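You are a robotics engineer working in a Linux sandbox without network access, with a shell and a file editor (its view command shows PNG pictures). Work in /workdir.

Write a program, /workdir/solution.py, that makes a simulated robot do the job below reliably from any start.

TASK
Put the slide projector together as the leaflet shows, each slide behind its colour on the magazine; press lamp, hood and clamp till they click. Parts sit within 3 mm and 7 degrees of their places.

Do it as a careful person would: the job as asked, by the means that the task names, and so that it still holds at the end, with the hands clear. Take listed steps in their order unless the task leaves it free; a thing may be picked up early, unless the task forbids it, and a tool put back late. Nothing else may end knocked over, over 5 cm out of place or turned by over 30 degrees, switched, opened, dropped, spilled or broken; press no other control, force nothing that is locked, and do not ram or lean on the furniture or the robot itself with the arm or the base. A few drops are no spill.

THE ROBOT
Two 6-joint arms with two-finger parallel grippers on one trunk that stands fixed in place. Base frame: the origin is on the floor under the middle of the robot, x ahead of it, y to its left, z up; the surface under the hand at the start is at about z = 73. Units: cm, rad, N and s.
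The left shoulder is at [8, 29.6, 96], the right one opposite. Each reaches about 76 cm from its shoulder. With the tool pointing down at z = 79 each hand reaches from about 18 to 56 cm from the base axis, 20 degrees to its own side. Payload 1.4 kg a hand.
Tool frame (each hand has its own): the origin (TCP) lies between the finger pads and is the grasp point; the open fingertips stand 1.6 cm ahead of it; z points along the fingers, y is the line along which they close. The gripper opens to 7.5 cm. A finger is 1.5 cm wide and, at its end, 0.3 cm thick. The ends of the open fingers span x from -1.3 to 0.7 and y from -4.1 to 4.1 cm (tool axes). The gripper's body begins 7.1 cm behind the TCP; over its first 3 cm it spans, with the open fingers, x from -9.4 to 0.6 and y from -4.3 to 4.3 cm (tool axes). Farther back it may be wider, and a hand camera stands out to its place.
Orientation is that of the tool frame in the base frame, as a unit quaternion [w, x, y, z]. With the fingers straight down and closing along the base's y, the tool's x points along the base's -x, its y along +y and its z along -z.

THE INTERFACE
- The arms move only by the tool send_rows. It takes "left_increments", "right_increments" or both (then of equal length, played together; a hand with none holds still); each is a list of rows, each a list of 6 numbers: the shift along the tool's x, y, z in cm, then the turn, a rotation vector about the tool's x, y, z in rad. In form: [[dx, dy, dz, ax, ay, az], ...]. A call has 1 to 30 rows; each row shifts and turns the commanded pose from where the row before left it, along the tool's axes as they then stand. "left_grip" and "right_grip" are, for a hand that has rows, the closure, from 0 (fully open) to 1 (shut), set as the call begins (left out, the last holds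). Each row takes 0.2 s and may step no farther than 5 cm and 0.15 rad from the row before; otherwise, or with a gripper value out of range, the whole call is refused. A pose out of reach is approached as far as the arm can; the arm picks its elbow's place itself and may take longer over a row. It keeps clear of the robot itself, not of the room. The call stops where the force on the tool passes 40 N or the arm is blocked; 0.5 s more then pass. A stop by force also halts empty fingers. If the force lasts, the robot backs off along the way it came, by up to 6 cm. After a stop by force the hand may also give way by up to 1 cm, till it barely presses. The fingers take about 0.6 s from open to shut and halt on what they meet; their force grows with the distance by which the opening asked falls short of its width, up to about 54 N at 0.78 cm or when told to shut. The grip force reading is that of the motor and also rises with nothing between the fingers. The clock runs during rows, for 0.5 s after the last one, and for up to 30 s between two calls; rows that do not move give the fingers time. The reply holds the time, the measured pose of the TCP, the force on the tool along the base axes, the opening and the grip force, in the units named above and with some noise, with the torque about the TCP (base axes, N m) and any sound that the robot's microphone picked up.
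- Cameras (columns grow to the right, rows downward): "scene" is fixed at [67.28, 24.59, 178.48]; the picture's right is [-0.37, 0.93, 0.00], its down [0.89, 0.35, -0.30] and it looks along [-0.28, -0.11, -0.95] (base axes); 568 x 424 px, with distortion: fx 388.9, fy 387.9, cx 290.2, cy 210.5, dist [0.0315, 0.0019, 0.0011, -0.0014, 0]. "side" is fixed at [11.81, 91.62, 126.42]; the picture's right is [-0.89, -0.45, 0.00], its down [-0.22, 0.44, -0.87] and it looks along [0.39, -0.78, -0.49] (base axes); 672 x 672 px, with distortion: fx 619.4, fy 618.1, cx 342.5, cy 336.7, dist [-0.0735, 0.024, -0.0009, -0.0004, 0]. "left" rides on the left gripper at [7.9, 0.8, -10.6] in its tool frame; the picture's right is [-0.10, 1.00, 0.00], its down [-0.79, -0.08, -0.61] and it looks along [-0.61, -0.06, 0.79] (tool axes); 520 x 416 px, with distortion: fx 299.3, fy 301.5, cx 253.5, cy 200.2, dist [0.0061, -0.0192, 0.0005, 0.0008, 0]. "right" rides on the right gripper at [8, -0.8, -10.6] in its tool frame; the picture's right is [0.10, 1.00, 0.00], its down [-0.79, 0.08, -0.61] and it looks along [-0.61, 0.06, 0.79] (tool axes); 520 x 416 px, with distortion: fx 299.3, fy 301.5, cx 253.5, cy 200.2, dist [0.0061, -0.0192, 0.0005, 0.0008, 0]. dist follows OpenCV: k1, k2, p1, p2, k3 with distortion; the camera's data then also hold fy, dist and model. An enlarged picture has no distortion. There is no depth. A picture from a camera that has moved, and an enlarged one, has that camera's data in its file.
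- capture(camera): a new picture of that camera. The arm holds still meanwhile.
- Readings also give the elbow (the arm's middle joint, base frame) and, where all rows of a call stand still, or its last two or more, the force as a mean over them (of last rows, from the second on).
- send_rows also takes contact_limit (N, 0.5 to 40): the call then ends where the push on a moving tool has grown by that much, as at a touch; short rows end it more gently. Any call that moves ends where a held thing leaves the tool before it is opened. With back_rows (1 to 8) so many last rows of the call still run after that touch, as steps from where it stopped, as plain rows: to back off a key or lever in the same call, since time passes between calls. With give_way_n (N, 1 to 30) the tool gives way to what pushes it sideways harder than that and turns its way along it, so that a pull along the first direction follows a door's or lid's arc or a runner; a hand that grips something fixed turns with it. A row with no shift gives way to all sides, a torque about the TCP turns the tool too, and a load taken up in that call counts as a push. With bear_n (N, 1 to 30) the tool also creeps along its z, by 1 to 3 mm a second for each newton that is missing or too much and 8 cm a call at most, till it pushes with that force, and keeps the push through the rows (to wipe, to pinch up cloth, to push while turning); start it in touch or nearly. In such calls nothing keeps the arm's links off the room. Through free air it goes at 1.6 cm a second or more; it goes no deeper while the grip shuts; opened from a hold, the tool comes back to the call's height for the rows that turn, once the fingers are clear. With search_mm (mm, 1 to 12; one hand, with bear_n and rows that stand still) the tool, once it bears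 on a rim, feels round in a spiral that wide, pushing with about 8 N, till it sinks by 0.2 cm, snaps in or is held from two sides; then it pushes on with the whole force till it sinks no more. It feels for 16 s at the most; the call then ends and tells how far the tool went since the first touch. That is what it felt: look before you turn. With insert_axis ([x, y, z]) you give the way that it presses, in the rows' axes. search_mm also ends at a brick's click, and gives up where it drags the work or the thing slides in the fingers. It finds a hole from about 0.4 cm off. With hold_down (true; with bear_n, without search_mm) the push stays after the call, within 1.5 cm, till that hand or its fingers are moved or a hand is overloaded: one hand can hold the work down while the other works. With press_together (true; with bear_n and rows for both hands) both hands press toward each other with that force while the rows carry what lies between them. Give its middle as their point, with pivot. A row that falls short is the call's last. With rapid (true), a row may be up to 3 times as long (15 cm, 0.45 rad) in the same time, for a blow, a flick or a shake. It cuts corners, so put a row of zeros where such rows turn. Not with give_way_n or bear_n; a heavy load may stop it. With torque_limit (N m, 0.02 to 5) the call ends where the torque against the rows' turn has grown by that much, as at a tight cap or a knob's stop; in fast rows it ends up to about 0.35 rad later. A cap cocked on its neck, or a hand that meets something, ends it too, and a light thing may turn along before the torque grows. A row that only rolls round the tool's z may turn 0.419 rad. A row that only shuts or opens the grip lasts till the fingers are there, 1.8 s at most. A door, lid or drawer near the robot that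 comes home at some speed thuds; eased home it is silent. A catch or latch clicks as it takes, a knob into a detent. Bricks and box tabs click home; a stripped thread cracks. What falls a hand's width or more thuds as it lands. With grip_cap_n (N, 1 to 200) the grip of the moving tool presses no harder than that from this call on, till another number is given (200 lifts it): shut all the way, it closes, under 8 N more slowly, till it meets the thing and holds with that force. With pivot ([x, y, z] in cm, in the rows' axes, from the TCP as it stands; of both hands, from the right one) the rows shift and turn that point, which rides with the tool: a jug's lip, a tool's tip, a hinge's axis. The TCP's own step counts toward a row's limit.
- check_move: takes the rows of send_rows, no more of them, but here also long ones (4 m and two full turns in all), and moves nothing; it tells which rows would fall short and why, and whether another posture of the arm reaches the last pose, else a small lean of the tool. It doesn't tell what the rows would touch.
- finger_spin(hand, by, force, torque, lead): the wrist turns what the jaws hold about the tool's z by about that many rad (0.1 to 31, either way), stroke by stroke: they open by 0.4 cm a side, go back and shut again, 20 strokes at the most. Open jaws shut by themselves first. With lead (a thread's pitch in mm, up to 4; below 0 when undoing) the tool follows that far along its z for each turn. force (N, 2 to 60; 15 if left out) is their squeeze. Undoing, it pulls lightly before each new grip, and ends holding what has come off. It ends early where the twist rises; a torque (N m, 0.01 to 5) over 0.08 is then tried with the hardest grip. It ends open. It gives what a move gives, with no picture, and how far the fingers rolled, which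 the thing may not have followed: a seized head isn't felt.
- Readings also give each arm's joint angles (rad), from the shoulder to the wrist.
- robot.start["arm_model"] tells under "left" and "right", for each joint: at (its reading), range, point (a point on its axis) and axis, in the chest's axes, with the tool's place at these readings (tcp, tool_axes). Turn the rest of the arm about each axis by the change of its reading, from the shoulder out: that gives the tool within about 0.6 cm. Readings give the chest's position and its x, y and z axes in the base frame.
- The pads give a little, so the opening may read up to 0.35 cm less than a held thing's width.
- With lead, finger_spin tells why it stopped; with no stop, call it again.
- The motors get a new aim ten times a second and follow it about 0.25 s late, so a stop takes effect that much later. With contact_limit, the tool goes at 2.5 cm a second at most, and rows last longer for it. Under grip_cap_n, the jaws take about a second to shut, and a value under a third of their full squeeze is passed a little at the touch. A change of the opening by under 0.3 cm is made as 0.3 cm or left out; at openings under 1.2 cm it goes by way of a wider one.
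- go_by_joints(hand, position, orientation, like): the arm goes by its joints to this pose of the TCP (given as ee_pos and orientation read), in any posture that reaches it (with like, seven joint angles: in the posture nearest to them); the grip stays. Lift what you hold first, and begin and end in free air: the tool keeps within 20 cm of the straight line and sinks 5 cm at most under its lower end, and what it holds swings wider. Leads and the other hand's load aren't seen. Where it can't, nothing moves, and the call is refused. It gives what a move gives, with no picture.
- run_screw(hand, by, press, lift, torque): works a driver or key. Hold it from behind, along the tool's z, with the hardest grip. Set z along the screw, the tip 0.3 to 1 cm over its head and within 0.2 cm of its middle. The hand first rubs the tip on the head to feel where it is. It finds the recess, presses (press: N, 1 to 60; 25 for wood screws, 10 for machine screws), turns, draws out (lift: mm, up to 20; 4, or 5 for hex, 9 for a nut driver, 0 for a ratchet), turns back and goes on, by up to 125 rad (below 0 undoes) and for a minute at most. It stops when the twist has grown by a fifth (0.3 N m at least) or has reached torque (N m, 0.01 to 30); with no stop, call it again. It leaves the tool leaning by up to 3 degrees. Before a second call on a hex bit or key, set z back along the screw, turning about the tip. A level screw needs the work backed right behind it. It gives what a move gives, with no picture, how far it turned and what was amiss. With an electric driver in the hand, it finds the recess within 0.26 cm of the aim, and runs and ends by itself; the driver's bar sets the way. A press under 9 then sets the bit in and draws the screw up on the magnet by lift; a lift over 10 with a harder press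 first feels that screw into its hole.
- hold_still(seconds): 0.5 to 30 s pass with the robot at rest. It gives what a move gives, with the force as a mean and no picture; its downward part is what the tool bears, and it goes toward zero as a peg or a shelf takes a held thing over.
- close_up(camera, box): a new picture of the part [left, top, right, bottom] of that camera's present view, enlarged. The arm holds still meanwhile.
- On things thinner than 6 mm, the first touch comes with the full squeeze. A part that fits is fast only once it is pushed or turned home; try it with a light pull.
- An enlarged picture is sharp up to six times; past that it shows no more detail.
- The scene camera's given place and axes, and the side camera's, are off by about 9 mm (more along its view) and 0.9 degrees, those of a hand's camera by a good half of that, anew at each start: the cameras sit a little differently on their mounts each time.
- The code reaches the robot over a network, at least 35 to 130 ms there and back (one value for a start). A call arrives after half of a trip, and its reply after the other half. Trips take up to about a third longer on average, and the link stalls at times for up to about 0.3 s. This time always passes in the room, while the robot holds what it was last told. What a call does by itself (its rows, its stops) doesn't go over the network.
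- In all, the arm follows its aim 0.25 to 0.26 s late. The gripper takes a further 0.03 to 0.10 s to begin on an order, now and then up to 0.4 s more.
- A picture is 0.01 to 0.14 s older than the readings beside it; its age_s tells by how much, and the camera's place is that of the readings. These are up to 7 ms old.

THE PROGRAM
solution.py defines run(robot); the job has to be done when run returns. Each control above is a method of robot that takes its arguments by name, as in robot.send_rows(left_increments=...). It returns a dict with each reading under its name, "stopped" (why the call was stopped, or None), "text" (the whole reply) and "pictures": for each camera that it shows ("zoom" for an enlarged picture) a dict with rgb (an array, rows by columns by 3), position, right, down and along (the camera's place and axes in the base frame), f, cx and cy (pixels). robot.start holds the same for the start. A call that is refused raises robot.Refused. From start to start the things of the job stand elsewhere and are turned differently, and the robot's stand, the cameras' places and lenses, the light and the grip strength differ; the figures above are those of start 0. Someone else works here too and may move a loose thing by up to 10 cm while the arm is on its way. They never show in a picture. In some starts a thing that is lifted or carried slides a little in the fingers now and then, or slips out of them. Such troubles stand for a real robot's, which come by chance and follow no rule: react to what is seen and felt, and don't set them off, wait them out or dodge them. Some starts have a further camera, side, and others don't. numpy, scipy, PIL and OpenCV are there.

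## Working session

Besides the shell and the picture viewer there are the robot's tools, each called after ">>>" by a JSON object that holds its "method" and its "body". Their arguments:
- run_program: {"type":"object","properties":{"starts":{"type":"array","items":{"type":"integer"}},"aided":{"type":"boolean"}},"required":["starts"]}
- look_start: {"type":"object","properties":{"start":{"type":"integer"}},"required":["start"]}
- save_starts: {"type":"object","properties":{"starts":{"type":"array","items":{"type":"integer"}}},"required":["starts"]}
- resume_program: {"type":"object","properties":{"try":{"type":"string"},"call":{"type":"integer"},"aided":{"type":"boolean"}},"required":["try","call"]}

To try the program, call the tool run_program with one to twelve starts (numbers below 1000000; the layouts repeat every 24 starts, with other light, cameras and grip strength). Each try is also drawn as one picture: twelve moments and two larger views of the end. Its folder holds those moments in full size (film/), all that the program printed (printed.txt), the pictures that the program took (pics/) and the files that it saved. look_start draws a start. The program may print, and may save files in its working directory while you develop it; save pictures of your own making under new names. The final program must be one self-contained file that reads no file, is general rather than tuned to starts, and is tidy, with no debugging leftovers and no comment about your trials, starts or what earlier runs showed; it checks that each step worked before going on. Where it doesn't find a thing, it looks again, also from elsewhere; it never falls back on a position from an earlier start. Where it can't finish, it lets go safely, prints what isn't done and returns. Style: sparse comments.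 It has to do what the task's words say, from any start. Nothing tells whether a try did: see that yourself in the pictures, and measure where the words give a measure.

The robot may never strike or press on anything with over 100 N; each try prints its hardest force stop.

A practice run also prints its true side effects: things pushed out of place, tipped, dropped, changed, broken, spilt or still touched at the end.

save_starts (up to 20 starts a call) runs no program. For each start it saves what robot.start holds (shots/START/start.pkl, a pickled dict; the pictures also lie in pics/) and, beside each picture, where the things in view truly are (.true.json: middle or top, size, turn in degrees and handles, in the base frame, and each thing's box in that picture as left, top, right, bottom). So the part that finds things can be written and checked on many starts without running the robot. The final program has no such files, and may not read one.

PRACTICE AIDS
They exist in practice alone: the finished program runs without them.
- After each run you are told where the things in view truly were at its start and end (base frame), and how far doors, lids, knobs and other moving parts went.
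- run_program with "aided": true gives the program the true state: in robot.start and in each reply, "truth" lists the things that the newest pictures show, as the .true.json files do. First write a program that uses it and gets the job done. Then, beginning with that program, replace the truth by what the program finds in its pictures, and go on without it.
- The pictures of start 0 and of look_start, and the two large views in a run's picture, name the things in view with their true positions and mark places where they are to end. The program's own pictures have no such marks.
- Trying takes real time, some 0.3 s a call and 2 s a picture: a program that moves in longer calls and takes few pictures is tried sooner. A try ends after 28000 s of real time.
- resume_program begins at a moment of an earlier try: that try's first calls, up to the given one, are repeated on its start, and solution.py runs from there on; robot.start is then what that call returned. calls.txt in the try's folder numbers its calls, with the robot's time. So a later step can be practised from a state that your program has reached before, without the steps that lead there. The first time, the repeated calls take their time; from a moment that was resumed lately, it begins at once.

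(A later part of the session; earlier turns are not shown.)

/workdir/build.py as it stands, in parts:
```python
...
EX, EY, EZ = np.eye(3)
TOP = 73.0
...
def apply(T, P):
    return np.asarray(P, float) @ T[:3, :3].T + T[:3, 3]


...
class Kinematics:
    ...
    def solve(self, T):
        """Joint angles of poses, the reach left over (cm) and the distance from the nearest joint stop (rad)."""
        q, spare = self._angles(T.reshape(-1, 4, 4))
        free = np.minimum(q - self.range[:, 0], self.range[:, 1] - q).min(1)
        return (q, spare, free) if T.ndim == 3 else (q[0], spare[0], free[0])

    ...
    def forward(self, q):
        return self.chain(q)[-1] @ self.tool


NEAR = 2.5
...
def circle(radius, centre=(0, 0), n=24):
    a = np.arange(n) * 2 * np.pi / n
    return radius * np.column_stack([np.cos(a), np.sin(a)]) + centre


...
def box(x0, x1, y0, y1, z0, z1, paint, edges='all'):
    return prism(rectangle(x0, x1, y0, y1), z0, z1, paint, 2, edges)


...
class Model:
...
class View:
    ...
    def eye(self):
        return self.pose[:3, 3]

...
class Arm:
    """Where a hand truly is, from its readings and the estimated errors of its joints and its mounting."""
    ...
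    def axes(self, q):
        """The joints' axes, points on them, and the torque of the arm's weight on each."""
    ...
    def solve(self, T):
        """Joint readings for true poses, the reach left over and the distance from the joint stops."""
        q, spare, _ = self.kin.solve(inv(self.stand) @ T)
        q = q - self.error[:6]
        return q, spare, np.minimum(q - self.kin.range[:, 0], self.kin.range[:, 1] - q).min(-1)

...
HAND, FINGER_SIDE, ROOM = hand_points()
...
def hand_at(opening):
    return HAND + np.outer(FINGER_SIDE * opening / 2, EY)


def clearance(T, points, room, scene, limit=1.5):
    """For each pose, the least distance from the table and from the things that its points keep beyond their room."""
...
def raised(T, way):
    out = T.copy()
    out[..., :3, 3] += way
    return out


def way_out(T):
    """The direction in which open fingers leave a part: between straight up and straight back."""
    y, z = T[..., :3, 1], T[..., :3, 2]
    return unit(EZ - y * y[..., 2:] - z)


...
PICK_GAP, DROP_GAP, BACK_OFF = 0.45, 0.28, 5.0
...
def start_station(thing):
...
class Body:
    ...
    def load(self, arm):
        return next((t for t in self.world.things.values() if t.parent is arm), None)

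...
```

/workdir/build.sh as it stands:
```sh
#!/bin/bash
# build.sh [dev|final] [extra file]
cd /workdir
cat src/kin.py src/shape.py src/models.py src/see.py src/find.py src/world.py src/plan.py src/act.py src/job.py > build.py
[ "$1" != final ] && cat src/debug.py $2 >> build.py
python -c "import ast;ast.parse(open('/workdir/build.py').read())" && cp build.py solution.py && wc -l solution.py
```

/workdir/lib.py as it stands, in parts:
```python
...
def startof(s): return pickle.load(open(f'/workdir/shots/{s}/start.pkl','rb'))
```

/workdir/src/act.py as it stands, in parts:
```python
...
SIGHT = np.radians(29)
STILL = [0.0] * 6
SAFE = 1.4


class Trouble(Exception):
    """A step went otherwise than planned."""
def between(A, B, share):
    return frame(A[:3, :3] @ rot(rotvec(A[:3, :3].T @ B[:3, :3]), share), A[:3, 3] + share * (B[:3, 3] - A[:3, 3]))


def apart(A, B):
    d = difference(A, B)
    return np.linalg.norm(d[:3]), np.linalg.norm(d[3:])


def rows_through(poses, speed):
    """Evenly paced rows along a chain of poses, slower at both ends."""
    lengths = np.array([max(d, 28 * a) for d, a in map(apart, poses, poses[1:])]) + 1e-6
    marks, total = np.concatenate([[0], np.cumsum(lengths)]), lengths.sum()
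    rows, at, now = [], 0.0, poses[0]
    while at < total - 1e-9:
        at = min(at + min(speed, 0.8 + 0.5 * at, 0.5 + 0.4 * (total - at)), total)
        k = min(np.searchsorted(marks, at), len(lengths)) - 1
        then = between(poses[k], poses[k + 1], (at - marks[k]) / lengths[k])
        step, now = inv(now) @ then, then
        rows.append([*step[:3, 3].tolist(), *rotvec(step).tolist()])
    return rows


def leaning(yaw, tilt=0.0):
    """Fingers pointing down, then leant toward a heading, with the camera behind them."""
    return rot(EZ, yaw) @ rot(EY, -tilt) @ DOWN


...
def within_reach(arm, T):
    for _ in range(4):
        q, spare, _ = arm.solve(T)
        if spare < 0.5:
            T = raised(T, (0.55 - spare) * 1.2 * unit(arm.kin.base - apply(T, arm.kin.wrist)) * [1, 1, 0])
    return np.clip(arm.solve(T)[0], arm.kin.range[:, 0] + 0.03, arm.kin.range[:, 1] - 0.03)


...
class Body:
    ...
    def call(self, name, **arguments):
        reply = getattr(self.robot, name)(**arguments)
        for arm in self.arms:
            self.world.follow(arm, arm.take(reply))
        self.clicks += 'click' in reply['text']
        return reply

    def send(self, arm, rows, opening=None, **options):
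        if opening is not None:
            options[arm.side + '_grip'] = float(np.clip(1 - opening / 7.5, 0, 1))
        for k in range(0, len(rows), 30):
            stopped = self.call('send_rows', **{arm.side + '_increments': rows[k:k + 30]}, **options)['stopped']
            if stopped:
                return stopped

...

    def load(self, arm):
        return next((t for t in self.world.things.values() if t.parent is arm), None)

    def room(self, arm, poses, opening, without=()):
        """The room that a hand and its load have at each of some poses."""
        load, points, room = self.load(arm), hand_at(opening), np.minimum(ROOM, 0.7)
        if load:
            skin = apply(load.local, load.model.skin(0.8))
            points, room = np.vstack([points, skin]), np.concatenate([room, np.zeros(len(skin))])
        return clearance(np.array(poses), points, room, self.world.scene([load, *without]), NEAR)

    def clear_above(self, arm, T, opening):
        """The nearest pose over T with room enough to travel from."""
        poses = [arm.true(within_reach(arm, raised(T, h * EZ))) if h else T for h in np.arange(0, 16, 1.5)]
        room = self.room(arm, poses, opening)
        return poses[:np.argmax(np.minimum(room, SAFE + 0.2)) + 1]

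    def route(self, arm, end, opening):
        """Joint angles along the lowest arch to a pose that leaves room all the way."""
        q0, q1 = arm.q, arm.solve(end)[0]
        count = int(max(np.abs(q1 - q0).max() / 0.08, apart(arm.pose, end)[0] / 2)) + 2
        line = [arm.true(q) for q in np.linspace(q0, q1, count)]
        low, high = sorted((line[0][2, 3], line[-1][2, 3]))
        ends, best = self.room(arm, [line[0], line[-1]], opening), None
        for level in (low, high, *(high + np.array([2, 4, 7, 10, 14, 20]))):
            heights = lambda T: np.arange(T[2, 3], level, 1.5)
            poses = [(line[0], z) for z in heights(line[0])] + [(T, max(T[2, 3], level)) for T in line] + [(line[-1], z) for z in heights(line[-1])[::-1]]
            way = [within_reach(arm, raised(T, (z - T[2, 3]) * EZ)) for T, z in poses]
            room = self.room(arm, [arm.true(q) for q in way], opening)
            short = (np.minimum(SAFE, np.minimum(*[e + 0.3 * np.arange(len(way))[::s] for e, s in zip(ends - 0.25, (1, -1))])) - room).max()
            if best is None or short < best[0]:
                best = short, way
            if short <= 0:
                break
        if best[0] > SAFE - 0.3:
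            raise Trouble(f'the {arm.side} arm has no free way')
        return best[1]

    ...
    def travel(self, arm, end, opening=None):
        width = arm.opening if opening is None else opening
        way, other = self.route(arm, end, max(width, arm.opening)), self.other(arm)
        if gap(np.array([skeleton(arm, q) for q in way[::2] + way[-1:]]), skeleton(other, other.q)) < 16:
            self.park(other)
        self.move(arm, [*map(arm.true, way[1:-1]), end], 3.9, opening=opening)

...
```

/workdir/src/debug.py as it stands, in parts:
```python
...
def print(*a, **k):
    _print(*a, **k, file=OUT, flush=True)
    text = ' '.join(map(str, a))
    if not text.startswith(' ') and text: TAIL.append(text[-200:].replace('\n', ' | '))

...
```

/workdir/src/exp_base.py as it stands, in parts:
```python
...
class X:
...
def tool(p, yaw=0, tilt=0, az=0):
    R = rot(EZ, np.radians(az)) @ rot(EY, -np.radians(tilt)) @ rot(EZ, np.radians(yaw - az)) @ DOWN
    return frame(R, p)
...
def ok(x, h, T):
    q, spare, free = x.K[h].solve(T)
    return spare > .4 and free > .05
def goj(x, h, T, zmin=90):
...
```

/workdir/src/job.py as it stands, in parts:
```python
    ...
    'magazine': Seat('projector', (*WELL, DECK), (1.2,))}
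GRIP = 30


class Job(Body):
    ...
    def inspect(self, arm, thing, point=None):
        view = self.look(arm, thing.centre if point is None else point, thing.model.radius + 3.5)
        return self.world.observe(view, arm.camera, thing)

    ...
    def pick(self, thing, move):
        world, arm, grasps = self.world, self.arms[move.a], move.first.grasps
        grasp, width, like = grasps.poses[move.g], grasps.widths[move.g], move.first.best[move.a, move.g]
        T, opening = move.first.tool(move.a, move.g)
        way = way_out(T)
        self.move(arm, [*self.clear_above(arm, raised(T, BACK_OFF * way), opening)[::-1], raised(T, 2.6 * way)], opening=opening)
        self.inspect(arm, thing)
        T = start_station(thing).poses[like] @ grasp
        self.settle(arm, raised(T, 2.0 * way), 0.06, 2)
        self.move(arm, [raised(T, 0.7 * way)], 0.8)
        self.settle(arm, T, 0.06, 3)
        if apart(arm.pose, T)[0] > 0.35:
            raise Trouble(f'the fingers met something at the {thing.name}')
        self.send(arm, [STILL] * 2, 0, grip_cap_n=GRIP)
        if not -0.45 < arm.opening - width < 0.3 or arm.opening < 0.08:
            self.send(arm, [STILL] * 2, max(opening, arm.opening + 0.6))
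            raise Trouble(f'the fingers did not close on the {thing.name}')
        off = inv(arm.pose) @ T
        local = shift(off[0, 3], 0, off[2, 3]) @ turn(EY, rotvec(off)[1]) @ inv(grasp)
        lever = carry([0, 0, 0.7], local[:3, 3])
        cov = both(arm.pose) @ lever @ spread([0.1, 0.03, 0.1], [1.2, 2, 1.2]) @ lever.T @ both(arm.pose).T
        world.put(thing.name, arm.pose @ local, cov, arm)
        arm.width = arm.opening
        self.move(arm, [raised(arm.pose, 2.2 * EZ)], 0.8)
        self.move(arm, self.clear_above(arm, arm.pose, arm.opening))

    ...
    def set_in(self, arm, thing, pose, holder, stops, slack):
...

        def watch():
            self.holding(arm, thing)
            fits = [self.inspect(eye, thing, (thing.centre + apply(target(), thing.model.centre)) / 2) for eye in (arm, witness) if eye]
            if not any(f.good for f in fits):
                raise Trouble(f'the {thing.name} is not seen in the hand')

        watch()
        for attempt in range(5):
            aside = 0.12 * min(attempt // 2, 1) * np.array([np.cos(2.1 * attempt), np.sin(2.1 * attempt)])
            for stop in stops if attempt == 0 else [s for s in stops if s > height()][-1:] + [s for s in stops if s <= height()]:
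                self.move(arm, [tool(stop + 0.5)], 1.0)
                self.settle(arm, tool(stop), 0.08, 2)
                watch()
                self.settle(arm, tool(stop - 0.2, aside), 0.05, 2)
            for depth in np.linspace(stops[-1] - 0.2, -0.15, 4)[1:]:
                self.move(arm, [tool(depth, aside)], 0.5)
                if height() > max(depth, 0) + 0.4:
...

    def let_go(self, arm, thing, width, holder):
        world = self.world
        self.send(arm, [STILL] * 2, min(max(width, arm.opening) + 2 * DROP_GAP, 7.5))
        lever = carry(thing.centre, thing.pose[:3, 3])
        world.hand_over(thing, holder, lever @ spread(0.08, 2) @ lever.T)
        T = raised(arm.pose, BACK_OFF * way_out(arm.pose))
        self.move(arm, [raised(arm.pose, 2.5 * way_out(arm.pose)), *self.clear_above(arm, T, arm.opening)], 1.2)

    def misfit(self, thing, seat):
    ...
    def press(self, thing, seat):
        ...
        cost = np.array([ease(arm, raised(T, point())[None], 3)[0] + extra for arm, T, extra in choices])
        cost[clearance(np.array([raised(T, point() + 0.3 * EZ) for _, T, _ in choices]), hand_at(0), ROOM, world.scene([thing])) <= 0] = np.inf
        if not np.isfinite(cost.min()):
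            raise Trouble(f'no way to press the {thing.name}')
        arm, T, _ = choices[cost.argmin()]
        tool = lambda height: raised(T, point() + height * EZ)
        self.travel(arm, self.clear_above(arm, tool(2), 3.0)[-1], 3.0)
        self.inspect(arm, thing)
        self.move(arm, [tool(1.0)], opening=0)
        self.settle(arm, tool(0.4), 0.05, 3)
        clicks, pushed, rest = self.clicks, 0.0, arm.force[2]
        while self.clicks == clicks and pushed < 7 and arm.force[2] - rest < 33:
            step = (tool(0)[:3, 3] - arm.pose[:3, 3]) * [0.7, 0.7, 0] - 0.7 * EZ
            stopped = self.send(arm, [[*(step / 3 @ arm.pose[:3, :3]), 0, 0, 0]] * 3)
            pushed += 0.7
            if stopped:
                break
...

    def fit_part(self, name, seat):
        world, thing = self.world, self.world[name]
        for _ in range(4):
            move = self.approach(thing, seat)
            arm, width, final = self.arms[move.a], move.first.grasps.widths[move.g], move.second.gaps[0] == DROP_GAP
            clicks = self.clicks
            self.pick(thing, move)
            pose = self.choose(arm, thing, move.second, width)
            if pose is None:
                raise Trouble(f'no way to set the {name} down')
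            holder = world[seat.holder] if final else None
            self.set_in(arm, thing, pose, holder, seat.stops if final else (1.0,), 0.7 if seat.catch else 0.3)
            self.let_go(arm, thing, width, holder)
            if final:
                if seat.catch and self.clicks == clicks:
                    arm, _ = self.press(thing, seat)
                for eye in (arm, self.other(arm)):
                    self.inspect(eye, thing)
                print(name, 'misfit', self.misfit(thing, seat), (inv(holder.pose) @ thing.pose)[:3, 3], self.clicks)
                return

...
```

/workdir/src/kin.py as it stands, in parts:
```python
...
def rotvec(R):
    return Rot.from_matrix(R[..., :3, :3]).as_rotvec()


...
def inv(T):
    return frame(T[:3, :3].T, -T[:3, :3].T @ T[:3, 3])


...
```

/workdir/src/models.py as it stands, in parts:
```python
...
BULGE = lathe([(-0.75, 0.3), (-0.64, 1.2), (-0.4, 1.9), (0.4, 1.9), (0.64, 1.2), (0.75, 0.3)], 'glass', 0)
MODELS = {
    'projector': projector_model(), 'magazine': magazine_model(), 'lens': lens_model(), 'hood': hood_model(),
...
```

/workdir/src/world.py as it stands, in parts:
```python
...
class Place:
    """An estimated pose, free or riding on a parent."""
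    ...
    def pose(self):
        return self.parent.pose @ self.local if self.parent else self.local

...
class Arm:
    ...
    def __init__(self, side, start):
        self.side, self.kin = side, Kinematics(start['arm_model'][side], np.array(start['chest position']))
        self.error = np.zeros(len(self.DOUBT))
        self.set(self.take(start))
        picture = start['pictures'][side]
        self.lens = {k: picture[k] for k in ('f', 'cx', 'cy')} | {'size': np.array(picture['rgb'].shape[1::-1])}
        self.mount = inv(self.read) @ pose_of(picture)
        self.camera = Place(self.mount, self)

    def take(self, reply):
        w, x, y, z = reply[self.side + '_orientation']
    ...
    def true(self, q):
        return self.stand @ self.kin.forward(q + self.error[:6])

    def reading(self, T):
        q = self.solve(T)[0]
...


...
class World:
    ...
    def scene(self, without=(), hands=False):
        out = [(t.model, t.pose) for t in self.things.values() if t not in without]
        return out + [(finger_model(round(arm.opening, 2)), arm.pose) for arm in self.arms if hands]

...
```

View /workdir/runs/011_start2/film.png

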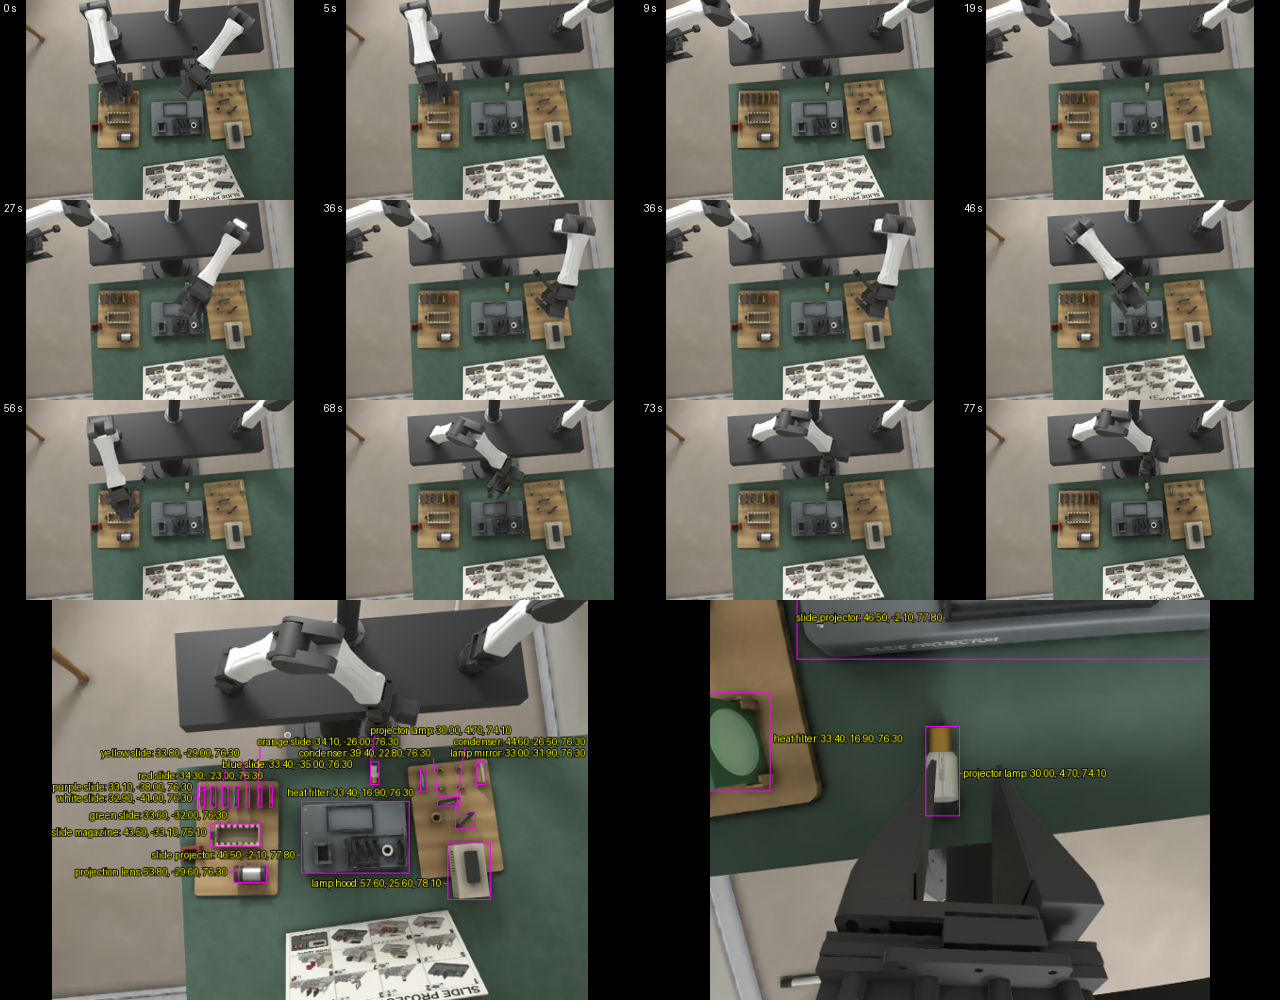

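```bash
cd /workdir && cat > e7.py <<'EOF'

def run(robot):
    x = X(robot); out=[]
    h='right'; K=x.K[h]
    goj(x,'left',tool([13,56,102],75))
    goj(x,h,tool([42,-10,90],20,20,20)); C=tool([42,-10,90],20,20,20)
    first=True
    for y in (5,-10,-25,-40):
      for tilt in (0,15,30,45,60):
        for az,roll in ((0,0),(35,0),(35,80),(35,-80),(-30,0),(70,0)):
            T=tool([44,y,75],az+roll,tilt,az)
            if not ok(x,h,T): continue
            D=inv(C)@T
            rows=[[*D[:3,3].tolist(),*rotvec(D).tolist()]]+[[*(np.array([-.8,0,0])@T[:3,:3]).tolist(),0,0,0]]*29
            r=x.robot.check_move(right_increments=rows)
            out.append((T,{k:v for k,v in r.items() if k!='pictures'}))
    pickle.dump(out,open('out.pkl','wb'))
    for k in (0,7,20): print(out[k][1]['text'][:700])
EOF
cat src/kin.py src/exp_base.py e7.py > solution.py
```

```text
(no output)
```

>>> {"method": "run_program", "body": {"starts": [2]}}

```text
start 2: the program ran to its end; ended at 20 s after 112 calls; force stops 0; side effects: none; picture: runs/016_start2/film.png
truly, at the start (base frame, cm): slide projector middle [46.5, -2.1, 77.8], turned -92.0 degrees; lamp mirror middle [33.0, 31.9, 76.3], turned -89.0 degrees; condenser middle [44.6, 26.5, 76.3], turned 40.0 degrees; heat filter middle [33.4, 16.9, 76.3], turned -89.0 degrees; condenser middle [39.4, 22.8, 76.3], turned -172.0 degrees; projection lens middle [53.8, -29.6, 76.3], turned -94.0 degrees; slide magazine middle [43.5, -33.1, 75.1], turned -94.0 degrees; green slide middle [33.6, -32.0, 76.3], turned -94.0 degrees; red slide middle [34.3, -23.0, 76.3], turned -94.0 degrees; white slide middle [32.9, -41.0, 76.3], turned -94.0 degrees; blue slide middle [33.4, -35.0, 76.3], turned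 -94.0 degrees; yellow slide middle [33.8, -29.0, 76.3], turned -94.0 degrees; purple slide middle [33.1, -38.0, 76.3], turned -94.0 degrees; orange slide middle [34.1, -26.0, 76.3], turned -94.0 degrees; projector lamp middle [30.0, 4.7, 74.1], turned -95.0 degrees; lamp hood middle [57.6, 25.6, 78.1], turned 0.0 degrees
truly, at the end (base frame, cm): slide projector middle [46.5, -2.1, 77.8], turned -92.0 degrees; lamp mirror middle [33.0, 31.9, 76.3], turned -89.0 degrees; condenser middle [44.6, 26.5, 76.3], turned 40.0 degrees; heat filter middle [33.4, 16.9, 76.3], turned -89.0 degrees; condenser middle [39.4, 22.8, 76.3], turned -172.0 degrees; projection lens middle [53.8, -29.6, 76.3], turned -94.0 degrees; slide magazine middle [43.5, -33.1, 75.1], turned -94.0 degrees; green slide middle [33.6, -32.0, 76.3], turned -94.0 degrees; red slide middle [34.3, -23.0, 76.3], turned -94.0 degrees; white slide middle [32.9, -41.0, 76.3], turned -94.0 degrees; blue slide middle [33.4, -35.0, 76.3], turned -94.0 degrees; yellow slide middle [33.8, -29.0, 76.3], turned -94.0 degrees; purple slide middle [33.1, -38.0, 76.3], turned -94.0 degrees; orange slide middle [34.1, -26.0, 76.3], turned -94.0 degrees; projector lamp middle [30.0, 4.7, 74.1], turned -95.0 degrees; lamp hood middle [57.6, 25.6, 78.1], turned 0.0 degrees
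right hand would fall short: row 27, 28, 29, 30 (row 27: the arm would meet the robot's body; short by 0.9 cm and 0.0 rad; no clear posture reaches the last pose from here; it does with the tool turned by [0.0, 0.262, 0.0] rad about the base axes)
right hand would fall short: row 18, 19, 20, 21, 22, 23, 24, 25, 26, 27, 28, 29, 30 (row 18: the arm would meet the robot's body; short by 1.0 cm and 0.0 rad; no clear posture reaches the last pose from here)
right hand would fall short: row 20, 21, 22, 23, 24, 25, 26, 27, 28, 29, 30 (row 20: the arm would meet the robot's body; short by 0.7 cm and 0.0 rad; no clear posture reaches the last pose from here)
```

```bash
cd /workdir && cat > t15.py <<'EOF'
from lib import *
import re
out=pickle.load(open('runs/016_start2/out.pkl','rb'))
A=Arm('right',startof(2))
print(out[0][1].keys())
for T,r in out:
    m=re.search(r'\(row (\d+): ([^;]*); short by ([\d.]+)',r['text'])
    if not m: continue
    P=raised(T,-EX*(.8*(int(m[1])-1)-float(m[3])))
    if 'body' not in m[2]: print('   other',m[2]); continue
    q=A.kin.solve(P)[0]; ax,pt,_=A.axes(q); H=apply(P,hand_at(7.5))
    low=H[H[:,2]<92]
    print(f'row {m[1]:>2} tilt {np.degrees(np.arccos(-P[2,2])):3.0f} tcp',P[:2,3].round(1),'j4',pt[3].round(1),'wrist',apply(P,A.kin.wrist).round(1),'hand min x',(low[low[:,0].argmin()]).round(1))
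EOF
python t15.py | head -70
```

```text
dict_keys(['stopped', 'text', 'right hand would fall short'])
row 27 tilt   0 tcp [24.1  5. ] j4 [27.2  1.9 99. ] wrist [27.2  1.9 91.6] hand min x [15.6 10.9 87.1]
row 20 tilt  15 tcp [29.5  5. ] j4 [28.8  4.1 99.5] wrist [29.5  5.  92.2] hand min x [16.5  3.2 84. ]
row 23 tilt  15 tcp [27.1  5. ] j4 [26.2  3.5 99.4] wrist [27.1  5.  92.2] hand min x [15.4 -1.  84. ]
row 23 tilt  15 tcp [27.3  5. ] j4 [21.2  5.  98.5] wrist [21.9  6.5 91.3] hand min x [16.6 10.1 79.8]
row 23 tilt  15 tcp [27.1  5. ] j4 [25.6 -2.1 98.4] wrist [26.7 -0.6 91.3] hand min x [16.1  9.2 85.8]
row 21 tilt  15 tcp [28.6  5. ] j4 [28.5  4.9 99.6] wrist [28.6  5.  92.2] hand min x [16.5  9.9 84. ]
row 28 tilt  15 tcp [23.  5.] j4 [22.2  3.2 99.4] wrist [23.   5.  92.2] hand min x [16.4  5.  80.8]
row 18 tilt  30 tcp [31.4  5. ] j4 [25.8  3.2 98.7] wrist [26.9  5.  91.6] hand min x [16.5  3.2 80.4]
row 21 tilt  30 tcp [28.7  5. ] j4 [23.3 -0.5 98.2] wrist [25.   2.4 91.6] hand min x [15.5 -2.1 80.4]
row 23 tilt  30 tcp [27.5  5. ] j4 [17.6  1.2 96.5] wrist [18.7  4.2 89.8] hand min x [13.2  2.7 91.7]
row 20 tilt  30 tcp [29.6  5. ] j4 [23.7 -5.8 96.3] wrist [25.8 -2.9 89.8] hand min x [16.5  7.7 83.7]
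row 19 tilt  30 tcp [30.3  5. ] j4 [26.5  7.3 99. ] wrist [26.4  7.2 91.6] hand min x [16.5 10.9 80.4]
row 27 tilt  30 tcp [23.6  5. ] j4 [20.4 -2.5 98. ] wrist [22.1  0.8 91.6] hand min x [16.6  3.6 80. ]
row 19 tilt  45 tcp [30.2  5. ] j4 [20.4  2.5 96.7] wrist [21.6  5.  89.9] hand min x [14.4  3.2 76.3]
row 23 tilt  45 tcp [27.2  5. ] j4 [18.1 -4.3 95.5] wrist [20.1  0.  89.9] hand min x [13.3 -2.6 76.3]
row 19 tilt  45 tcp [30.6  5. ] j4 [17.1 -2.3 93. ] wrist [18.9  2.1 87.3] hand min x [11.  -1.2 90.7]
row 18 tilt  45 tcp [31.2  5. ] j4 [21.5 -9.1 92.7] wrist [24.5 -5.  87.3] hand min x [16.4 -7.3 91.2]
row 21 tilt  45 tcp [28.7  5. ] j4 [21.6 10.4 97.2] wrist [21.2  9.3 89.9] hand min x [14.1 11.3 78.5]
row 27 tilt  45 tcp [23.7  5. ] j4 [18.2 -7.7 95.1] wrist [20.7 -3.1 89.9] hand min x [16.2 -3.9 90.3]
row 17 tilt  60 tcp [31.9  5. ] j4 [18.3  1.3 93.4] wrist [19.7  5.  87.1] hand min x [10.4  5.  87.8]
row 20 tilt  60 tcp [29.5  5. ] j4 [16.8 -7.6 91.2] wrist [19.5 -2.  87.1] hand min x [10.9 -3.4 90.2]
row 10 tilt  60 tcp [37.7  5. ] j4 [20.6 -4.9 88. ] wrist [23.7  0.5 84. ] hand min x [15.  -1.2 86.6]
row 15 tilt  60 tcp [33.6  5. ] j4 [ 20.7 -11.6  87.8] wrist [24.6 -6.6 84. ] hand min x [15.9 -9.3 85.7]
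row 19 tilt  60 tcp [30.2  5. ] j4 [20.4 13.4 94.1] wrist [19.6 11.1 87.1] hand min x [10.8 13.5 88.5]
row 27 tilt  60 tcp [24.  5.] j4 [ 16.6 -12.   90.9] wrist [19.8 -6.5 87.1] hand min x [ 13.6 -12.6  90.2]
row 25 tilt   0 tcp [ 25.5 -10. ] j4 [ 29.9 -10.   99. ] wrist [ 29.9 -10.   91.6] hand min x [ 15.3 -11.8  87.1]
row 27 tilt   0 tcp [ 23.9 -10. ] j4 [27.5 -7.5 99. ] wrist [27.5 -7.5 91.6] hand min x [ 14.5 -14.4  87.1]
row 24 tilt   0 tcp [ 26.1 -10. ] j4 [24.2 -6.  99. ] wrist [24.2 -6.  91.6] hand min x [16.6 -4.1 80.3]
row 27 tilt   0 tcp [ 24.1 -10. ] j4 [ 27.2 -13.1  99. ] wrist [ 27.2 -13.1  91.6] hand min x [15.6 -4.1 87.1]
row 26 tilt   0 tcp [ 24.8 -10. ] j4 [ 28.6 -12.2  99. ] wrist [ 28.6 -12.2  91.6] hand min x [15.1 -6.5 87.1]
row 29 tilt   0 tcp [ 22.5 -10. ] j4 [24.  -5.9 99. ] wrist [24.  -5.9 91.6] hand min x [16.5 -8.6 80.3]
row 20 tilt  15 tcp [ 29.5 -10. ] j4 [ 28.3 -11.   99.5] wrist [ 29.5 -10.   92.2] hand min x [ 16.5 -11.8  84. ]
row 23 tilt  15 tcp [ 27.1 -10. ] j4 [ 25.7 -11.3  99.4] wrist [ 27.1 -10.   92.2] hand min x [ 15.4 -16.   84. ]
row 23 tilt  15 tcp [ 27.2 -10. ] j4 [ 20.7 -10.   98.4] wrist [21.8 -8.5 91.3] hand min x [16.5 -4.9 79.8]
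row 23 tilt  15 tcp [ 27.1 -10. ] j4 [ 25.1 -16.7  98.4] wrist [ 26.7 -15.6  91.3] hand min x [16.1 -5.8 85.8]
row 21 tilt  15 tcp [ 28.5 -10. ] j4 [ 28.  -10.4  99.6] wrist [ 28.5 -10.   92.2] hand min x [16.4 -5.1 84. ]
row 28 tilt  15 tcp [ 23. -10.] j4 [ 21.8 -11.4  99.4] wrist [ 23.  -10.   92.2] hand min x [ 16.4 -10.   80.8]
row 18 tilt  30 tcp [ 31.4 -10. ] j4 [ 24.8 -12.   98.4] wrist [ 26.9 -10.   91.6] hand min x [ 16.5 -11.8  80.4]
row 21 tilt  30 tcp [ 28.7 -10. ] j4 [ 22.3 -15.1  98. ] wrist [ 25.  -12.6  91.6] hand min x [ 15.5 -17.1  80.4]
row 23 tilt  30 tcp [ 27.4 -10. ] j4 [ 16.7 -13.8  96.3] wrist [ 18.6 -10.8  89.8] hand min x [ 13.1 -12.3  91.7]
row 20 tilt  30 tcp [ 29.6 -10. ] j4 [ 22.7 -19.9  96.2] wrist [ 25.8 -17.9  89.8] hand min x [16.5 -7.3 83.7]
row 19 tilt  30 tcp [ 30.3 -10. ] j4 [25.8 -8.4 98.9] wrist [26.4 -7.8 91.6] hand min x [16.5 -4.1 80.4]
row 28 tilt  30 tcp [ 23.5 -10. ] j4 [ 19.5 -16.6  98.2] wrist [ 22.  -14.2  91.6] hand min x [ 16.5 -11.4  80. ]
row 19 tilt  45 tcp [ 30.2 -10. ] j4 [ 19.2 -13.1  96.2] wrist [ 21.6 -10.   89.9] hand min x [ 14.4 -11.8  76.3]
row 23 tilt  45 tcp [ 27.2 -10. ] j4 [ 16.6 -18.7  95.2] wrist [ 20.1 -15.   89.9] hand min x [ 13.3 -17.6  76.3]
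row 19 tilt  45 tcp [ 30.5 -10. ] j4 [ 15.8 -17.   92.7] wrist [ 18.8 -12.9  87.3] hand min x [ 10.9 -16.2  90.7]
row 18 tilt  45 tcp [ 31.1 -10. ] j4 [ 19.8 -22.5  92.6] wrist [ 24.4 -20.   87.3] hand min x [ 16.3 -22.3  91.2]
row 21 tilt  45 tcp [ 28.7 -10. ] j4 [21.1 -5.9 97.3] wrist [21.2 -5.7 89.9] hand min x [14.1 -3.7 78.5]
row 27 tilt  45 tcp [ 23.7 -10. ] j4 [ 17.  -21.1  95.5] wrist [ 20.7 -18.1  89.9] hand min x [ 16.2 -18.9  90.3]
row 17 tilt  60 tcp [ 31.9 -10. ] j4 [ 16.8 -14.3  92.4] wrist [ 19.7 -10.   87.1] hand min x [ 10.4 -10.   87.8]
   other joint 4 at its end (1 is at the shoulder)
row  7 tilt  60 tcp [ 39.6 -10. ] j4 [ 20.6 -18.5  87.7] wrist [ 25.6 -14.5  84. ] hand min x [ 16.9 -16.2  86.6]
   other joint 4 at its end (1 is at the shoulder)
row 19 tilt  60 tcp [ 30.2 -10. ] j4 [19.9 -3.4 94.5] wrist [19.6 -3.9 87.1] hand min x [10.8 -1.5 88.5]
   other joint 4 at its end (1 is at the shoulder)
row 25 tilt   0 tcp [ 25.5 -25. ] j4 [ 29.9 -25.   99. ] wrist [ 29.9 -25.   91.6] hand min x [ 15.3 -26.8  87.1]
row 27 tilt   0 tcp [ 23.9 -25. ] j4 [ 27.5 -22.5  99. ] wrist [ 27.5 -22.5  91.6] hand min x [ 14.5 -29.4  87.1]
row 24 tilt   0 tcp [ 26.1 -25. ] j4 [ 24.2 -21.   99. ] wrist [ 24.2 -21.   91.6] hand min x [ 16.6 -19.1  80.3]
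row 27 tilt   0 tcp [ 24.1 -25. ] j4 [ 27.2 -28.1  99. ] wrist [ 27.2 -28.1  91.6] hand min x [ 15.6 -19.1  87.1]
row 26 tilt   0 tcp [ 24.8 -25. ] j4 [ 28.6 -27.2  99. ] wrist [ 28.6 -27.2  91.6] hand min x [ 15.1 -21.5  87.1]
row 29 tilt   0 tcp [ 22.4 -25. ] j4 [ 23.9 -20.9  99. ] wrist [ 23.9 -20.9  91.6] hand min x [ 16.4 -23.6  80.3]
row 20 tilt  15 tcp [ 29.4 -25. ] j4 [ 27.5 -25.4  99.4] wrist [ 29.4 -25.   92.2] hand min x [ 16.4 -26.8  84. ]
row 23 tilt  15 tcp [ 27. -25.] j4 [ 25.2 -25.4  99.4] wrist [ 27.  -25.   92.2] hand min x [ 15.3 -31.   84. ]
row 23 tilt  15 tcp [ 27.2 -25. ] j4 [ 20.1 -24.2  98.4] wrist [ 21.8 -23.5  91.3] hand min x [ 16.5 -19.9  79.8]
row 23 tilt  15 tcp [ 27.1 -25. ] j4 [ 25.1 -30.6  98.5] wrist [ 26.7 -30.6  91.3] hand min x [ 16.1 -20.8  85.8]
row 21 tilt  15 tcp [ 28.5 -25. ] j4 [ 27.1 -25.3  99.5] wrist [ 28.5 -25.   92.2] hand min x [ 16.4 -20.1  84. ]
row 28 tilt  15 tcp [ 23. -25.] j4 [ 21.9 -25.4  99.5] wrist [ 23.  -25.   92.2] hand min x [ 16.4 -25.   80.8]
row 18 tilt  30 tcp [ 31.4 -25. ] j4 [ 23.4 -25.8  98.1] wrist [ 26.9 -25.   91.6] hand min x [ 16.5 -26.8  80.4]
row 21 tilt  30 tcp [ 28.7 -25. ] j4 [ 21.7 -28.   98.2] wrist [ 25.  -27.6  91.6] hand min x [ 15.5 -32.1  80.4]Exception ignored on flushing sys.stdout:
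BrokenPipeError: [Errno 32] Broken pipe
```

```bash
cd /workdir && cat > t15.py <<'EOF'
from lib import *
import re
out=pickle.load(open('runs/016_start2/out.pkl','rb'))
Ps=[]
for T,r in out:
    m=re.search(r'\(row (\d+): ([^;]*); short by ([\d.]+)',r['text'])
    if m and 'body' in m[2] and int(m[1])>1: Ps.append(raised(T,-EX*(.8*(int(m[1])-1)-float(m[3]))))
Ps=np.array(Ps)
H=np.array([apply(P,hand_at(7.5)) for P in Ps])
for x1 in (15.5,16):
  for z0 in (79,80,81,82):
    for z1 in (85,86,86.5,87):
        d=np.maximum(np.maximum(np.array([-20,-50,z0])-H,H-[x1,50,z1]),0); c=(np.linalg.norm(d,axis=-1)-ROOM).min(1)
        print(x1,z0,z1,np.percentile(c,[0,10,50,90,100]).round(1),end=' ; ')
    print()
EOF
python t15.py
```

```text
15.5 79 85 [-1.2 -0.6  0.3  0.6  0.8] ; 15.5 79 86 [-1.2 -0.9  0.3  0.5  0.7] ; 15.5 79 86.5 [-1.2 -0.9  0.   0.5  0.6] ; 15.5 79 87 [-1.2 -0.9  0.   0.5  0.6] ; 
15.5 80 85 [-1.2 -0.6  0.4  0.7  0.8] ; 15.5 80 86 [-1.2 -0.9  0.4  0.6  0.8] ; 15.5 80 86.5 [-1.2 -0.9  0.3  0.6  0.8] ; 15.5 80 87 [-1.2 -0.9  0.3  0.6  0.8] ; 
15.5 81 85 [-1.2 -0.6  0.4  1.   1.2] ; 15.5 81 86 [-1.2 -0.9  0.4  1.   1.2] ; 15.5 81 86.5 [-1.2 -0.9  0.4  1.   1.2] ; 15.5 81 87 [-1.2 -0.9  0.4  1.   1.2] ; 
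15.5 82 85 [-1.2 -0.6  0.5  1.3  1.9] ; 15.5 82 86 [-1.2 -0.9  0.5  1.3  1.9] ; 15.5 82 86.5 [-1.2 -0.9  0.4  1.3  1.7] ; 15.5 82 87 [-1.2 -0.9  0.4  1.2  1.4] ; 
16 79 85 [-1.2 -0.8 -0.1  0.2  0.4] ; 16 79 86 [-1.2 -0.9 -0.1  0.1  0.2] ; 16 79 86.5 [-1.2 -0.9 -0.1 -0.   0.1] ; 16 79 87 [-1.2 -0.9 -0.2 -0.   0.1] ; 
16 80 85 [-1.2 -0.8 -0.1  0.2  0.4] ; 16 80 86 [-1.2 -0.9 -0.1  0.1  0.3] ; 16 80 86.5 [-1.2 -0.9 -0.1  0.1  0.3] ; 16 80 87 [-1.2 -0.9 -0.2  0.1  0.3] ; 
16 81 85 [-1.2 -0.8 -0.   0.7  0.9] ; 16 81 86 [-1.2 -0.9 -0.1  0.7  0.9] ; 16 81 86.5 [-1.2 -0.9 -0.1  0.7  0.9] ; 16 81 87 [-1.2 -0.9 -0.1  0.7  0.9] ; 
16 82 85 [-1.2 -0.8  0.2  0.8  1.7] ; 16 82 86 [-1.2 -0.9 -0.   0.8  1.7] ; 16 82 86.5 [-1.2 -0.9 -0.   0.8  1.4] ; 16 82 87 [-1.2 -0.9 -0.1  0.8  1. ] ; 
```

```bash
cd /workdir
python - <<'EOF'
import re
p='/workdir/src/act.py'; s=open(p).read()
s=s.replace('''STILL = [0.0] * 6
SAFE = 1.4
''','''SAFE, CEILING = 1.4, TOP + 10.5
STICK = np.array([3.5, 6, -8, 4, 2.5, 2.5]) / 1000
STIFFNESS = np.array([80, 80, 80, 20, 10, 10]) * 100.0
''')
a=s.index('def rows_through'); b=s.index('def leaning')
s=s[:a]+'''def paced(poses, speed):
    """Evenly spaced poses along a chain, closer at both ends."""
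    lengths = np.array([max(d, 28 * a) for d, a in map(apart, poses, poses[1:])]) + 1e-6
    marks, total = np.concatenate([[0], np.cumsum(lengths)]), lengths.sum()
    out, at = [], 0.0
    while at < total - 1e-9:
        at = min(at + min(speed, 0.8 + 0.5 * at, 0.5 + 0.4 * (total - at)), total)
        k = min(np.searchsorted(marks, at), len(lengths)) - 1
        out.append(between(poses[k], poses[k + 1], (at - marks[k]) / lengths[k]))
    return out


def shaken(arm, aims, sizes):
    """Aims with a slight wobble that keeps the joints from sticking."""
    phase = np.pi / 2 * (np.arange(len(aims))[:, None] + [0.5, 1.5, 1.5, 1.5, 0.5, 0.5])
    wobble = np.sign(np.sin(phase)) * STICK * np.reshape(sizes, (-1, 1))
    return [arm.kin.forward(q) for q in arm.kin.solve(np.array(aims))[0] + wobble]


def yielding(arm, force):
    """How far the soft joints give under a downward force at the tool."""
    axes, points, _ = arm.axes(arm.q)
    lever = np.cross(axes, arm.read[:3, 3] - points)[:, 2]
    return -force * lever / STIFFNESS, force * lever @ (lever / STIFFNESS)


'''+s[b:]
a=s.index('    def send(self'); b=s.index('    def load(self')
s=s[:a]+'''    def send(self, arm, aims, opening=None, **options):
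        """Commands poses, one a row, and keeps track of the last."""
        if opening is not None:
            options[arm.side + '_grip'] = float(np.clip(1 - opening / 7.5, 0, 1))
        for k in range(0, len(aims), 30):
            chain = [arm.aim, *aims[k:k + 30]]
            rows = [[*S[:3, 3].tolist(), *rotvec(S).tolist()] for S in (inv(A) @ B for A, B in zip(chain, chain[1:]))]
            stopped = self.call('send_rows', **{arm.side + '_increments': rows}, **options)['stopped']
            arm.aim = chain[-1]
            if stopped:
                arm.aim, arm.rests = arm.read, 0
                raise Trouble(f'the {arm.side} arm was stopped: {stopped}')

    def grip(self, arm, opening, **options):
        self.send(arm, [arm.aim] * 2, opening, **options)

    def move(self, arm, poses, speed=1.5, steady=False, **options):
        """Moves through free air; a steady move ends in a dying wobble, which brings the tool much nearer."""
        aims = paced([arm.aim, *map(arm.reading, poses)], speed)
        if steady:
            aims += shaken(arm, aims[-1:] * 13, [*np.linspace(1.9, 0.7, 12), 0])
        self.send(arm, aims, **options)
        if steady and (arm.rests < 2 or apart(arm.aim, arm.read)[0] < 0.6):
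            arm.rests += 1
            arm.aim = between(arm.aim, arm.read, max(1 / arm.rests, 0.3))
        elif apart(arm.aim, arm.read)[0] > 1.6:
            self.relax(arm)
            raise Trouble(f'the {arm.side} arm was held up')

    def feel(self, arm, T):
        """Moves slowly, wobbling, toward a pose that may lie beyond a touch."""
        aims = paced([arm.aim, arm.reading(T)], 0.18)
        self.send(arm, shaken(arm, aims + aims[-1:] * 4, [1.1] * len(aims) + [1.1, 1.1, 0.8, 0]))

    def relax(self, arm):
        self.send(arm, paced([arm.aim, arm.read], 1.5))

'''+s[b:]
a=s.index('    def clear_above'); b=s.index('    def route')
s=s[:a]+'''    def clear_above(self, arm, T, opening):
        """Poses from T up to where there is room enough to travel."""
        poses = [arm.true(within_reach(arm, raised(T, h * EZ))) if h else T for h in np.arange(0, 17, 1.5)]
        low = np.array([apply(P, self.outline(arm, opening)[0])[:, 2].min() for P in poses])
        return poses[:np.argmax(np.minimum(self.room(arm, poses, opening), SAFE + 0.2) + 0.1 * np.minimum(low, CEILING)) + 1]

'''+s[b:]
a=s.index('    def room(self'); b=s.index('    def clear_above')
s=s[:a]+'''    def outline(self, arm, opening):
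        """Points on a hand and its load, with the room that each needs."""
        load, points, room = self.load(arm), hand_at(opening), np.minimum(ROOM, 0.7)
        skin = apply(load.local, load.model.skin(0.8)) if load else np.zeros((0, 3))
        return np.vstack([points, skin]), np.concatenate([room, np.zeros(len(skin))])

    def room(self, arm, poses, opening):
        return clearance(np.array(poses), *self.outline(arm, opening), self.world.scene([self.load(arm)]), NEAR)

'''+s[b:]
open(p,'w').write(s)

p='/workdir/src/world.py'; s=open(p).read()
s=s.replace('''        self.camera = Place(self.mount, self)
''','''        self.camera = Place(self.mount, self)
        self.aim, self.rests = self.read, 3
''')
s=s.replace('''        out = [(t.model, t.pose) for t in self.things.values() if t not in without]
''','''        out = [(t.model, t.pose) for t in self.things.values() if t not in without] + [(BEAM, np.eye(4))]
''')
open(p,'w').write(s)
p='/workdir/src/models.py'; s=open(p).read()
s=s.replace('''MODELS = {''','''BEAM = Model([box(8, 16.4, -50, 50, 79, 86.5, 'unknown', 'none')])
MODELS = {''')
open(p,'w').write(s)

p='/workdir/src/job.py'; s=open(p).read()
a=s.index("        self.move(arm, [*self.clear_above(arm, raised(T, BACK_OFF * way), opening)[::-1]"); b=s.index("        off = inv(arm.pose) @ T")
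s=s[:a]+'''        self.move(arm, [*self.clear_above(arm, raised(T, BACK_OFF * way), opening)[::-1], raised(T, 2.8 * way)], steady=True, opening=opening)
        self.inspect(arm, thing)
        T = start_station(thing).poses[like] @ grasp
        self.move(arm, [raised(T, 2.2 * way), T], 0.4, steady=True)
        if apart(arm.pose, T)[0] > 0.22:
            self.move(arm, [T], steady=True)
        if apart(arm.pose, T)[0] > 0.4:
            raise Trouble(f'the fingers met something at the {thing.name}')
        self.grip(arm, 0, grip_cap_n=GRIP)
        if not -0.45 < arm.opening - width < 0.3 or arm.opening < 0.08:
            self.grip(arm, max(opening, arm.opening + 0.6))
            raise Trouble(f'the fingers did not close on the {thing.name}')
'''+s[b:]
a=s.index("        watch()\n        for attempt"); b=s.index("    def let_go")
s=s[:a]+'''        def sink(rim, floor, aside):
            reach = np.clip(yielding(arm, 4.0)[1], 0.9, 1.5)
            while True:
                self.feel(arm, tool(max(rim - reach, floor - 0.5), aside))
                print(f'    sink {height():.2f} miss', (inv(target()) @ thing.pose)[:3, 3], np.degrees(rotvec(inv(target()) @ thing.pose)))
                if height() < floor + slack or height() > rim - 0.3:
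                    return height() < floor + slack
                rim = height()

        watch()
        self.move(arm, stage[::-1], 2.0)
        for stop, floor in zip(stops, [*stops[1:], 0]):
            for aside in SEARCH:
                self.move(arm, [raised(arm.pose, max(stop - height(), 0) * EZ), tool(stop, aside)], 0.8, steady=True)
                watch()
                for _ in range(3):
                    if np.linalg.norm((thing.pose @ inv(thing.local) - tool(stop, aside))[:2, 3]) > 0.09:
                        self.move(arm, [tool(stop, aside)], steady=True)
                if sink(stop - 0.5, floor, aside):
                    break
            else:
                raise Trouble(f'the {thing.name} does not go in')

'''+s[b:]
s=s.replace('''        self.send(arm, [STILL] * 2, min(max(width, arm.opening) + 2 * DROP_GAP, 7.5))
''','''        self.relax(arm)
        self.grip(arm, min(max(width, arm.opening) + 2 * DROP_GAP, 7.5))
''')
s=s.replace('''        self.move(arm, [raised(arm.pose, 2.5 * way_out(arm.pose)), *self.clear_above(arm, T, arm.opening)], 1.2)
''','''        self.feel(arm, raised(arm.pose, 1.8 * way_out(arm.pose)))
        self.move(arm, self.clear_above(arm, T, arm.opening))
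''')
a=s.index("        self.move(arm, [tool(1.0)], opening=0)"); b=s.index("    def fit_part")
s=s[:a]+'''        self.move(arm, [tool(2), tool(0.5)], steady=True, opening=0)
        self.inspect(arm, thing)
        self.move(arm, [tool(0.4)], steady=True)
        self.feel(arm, tool(-0.4))
        clicks = self.clicks
        for force in range(6, 45, 4):
            q = arm.kin.solve(arm.reading(tool(arm.pose[2, 3] - tool(0)[2, 3])))[0]
            self.send(arm, paced([arm.aim, arm.kin.forward(q + yielding(arm, force)[0])], 0.6))
            print('    press', force, (arm.pose - tool(0))[:3, 3])
            if self.clicks > clicks or arm.force[2] > 31:
                break
        self.relax(arm)
        self.move(arm, [tool(1.5), *self.clear_above(arm, tool(3), 3.0)], opening=3.0)
        return arm, self.clicks > clicks

'''+s[b:]
s=s.replace('''GRIP = 30
''','''GRIP = 30
SEARCH = [(0, 0), (0, 0), *circle(0.13, n=4)[[0, 2, 1, 3]], *circle(0.25, n=6)[[1, 4, 2, 5, 0, 3]]]
''')
open(p,'w').write(s)
EOF
./build.sh
```

```text
1925 solution.py
```

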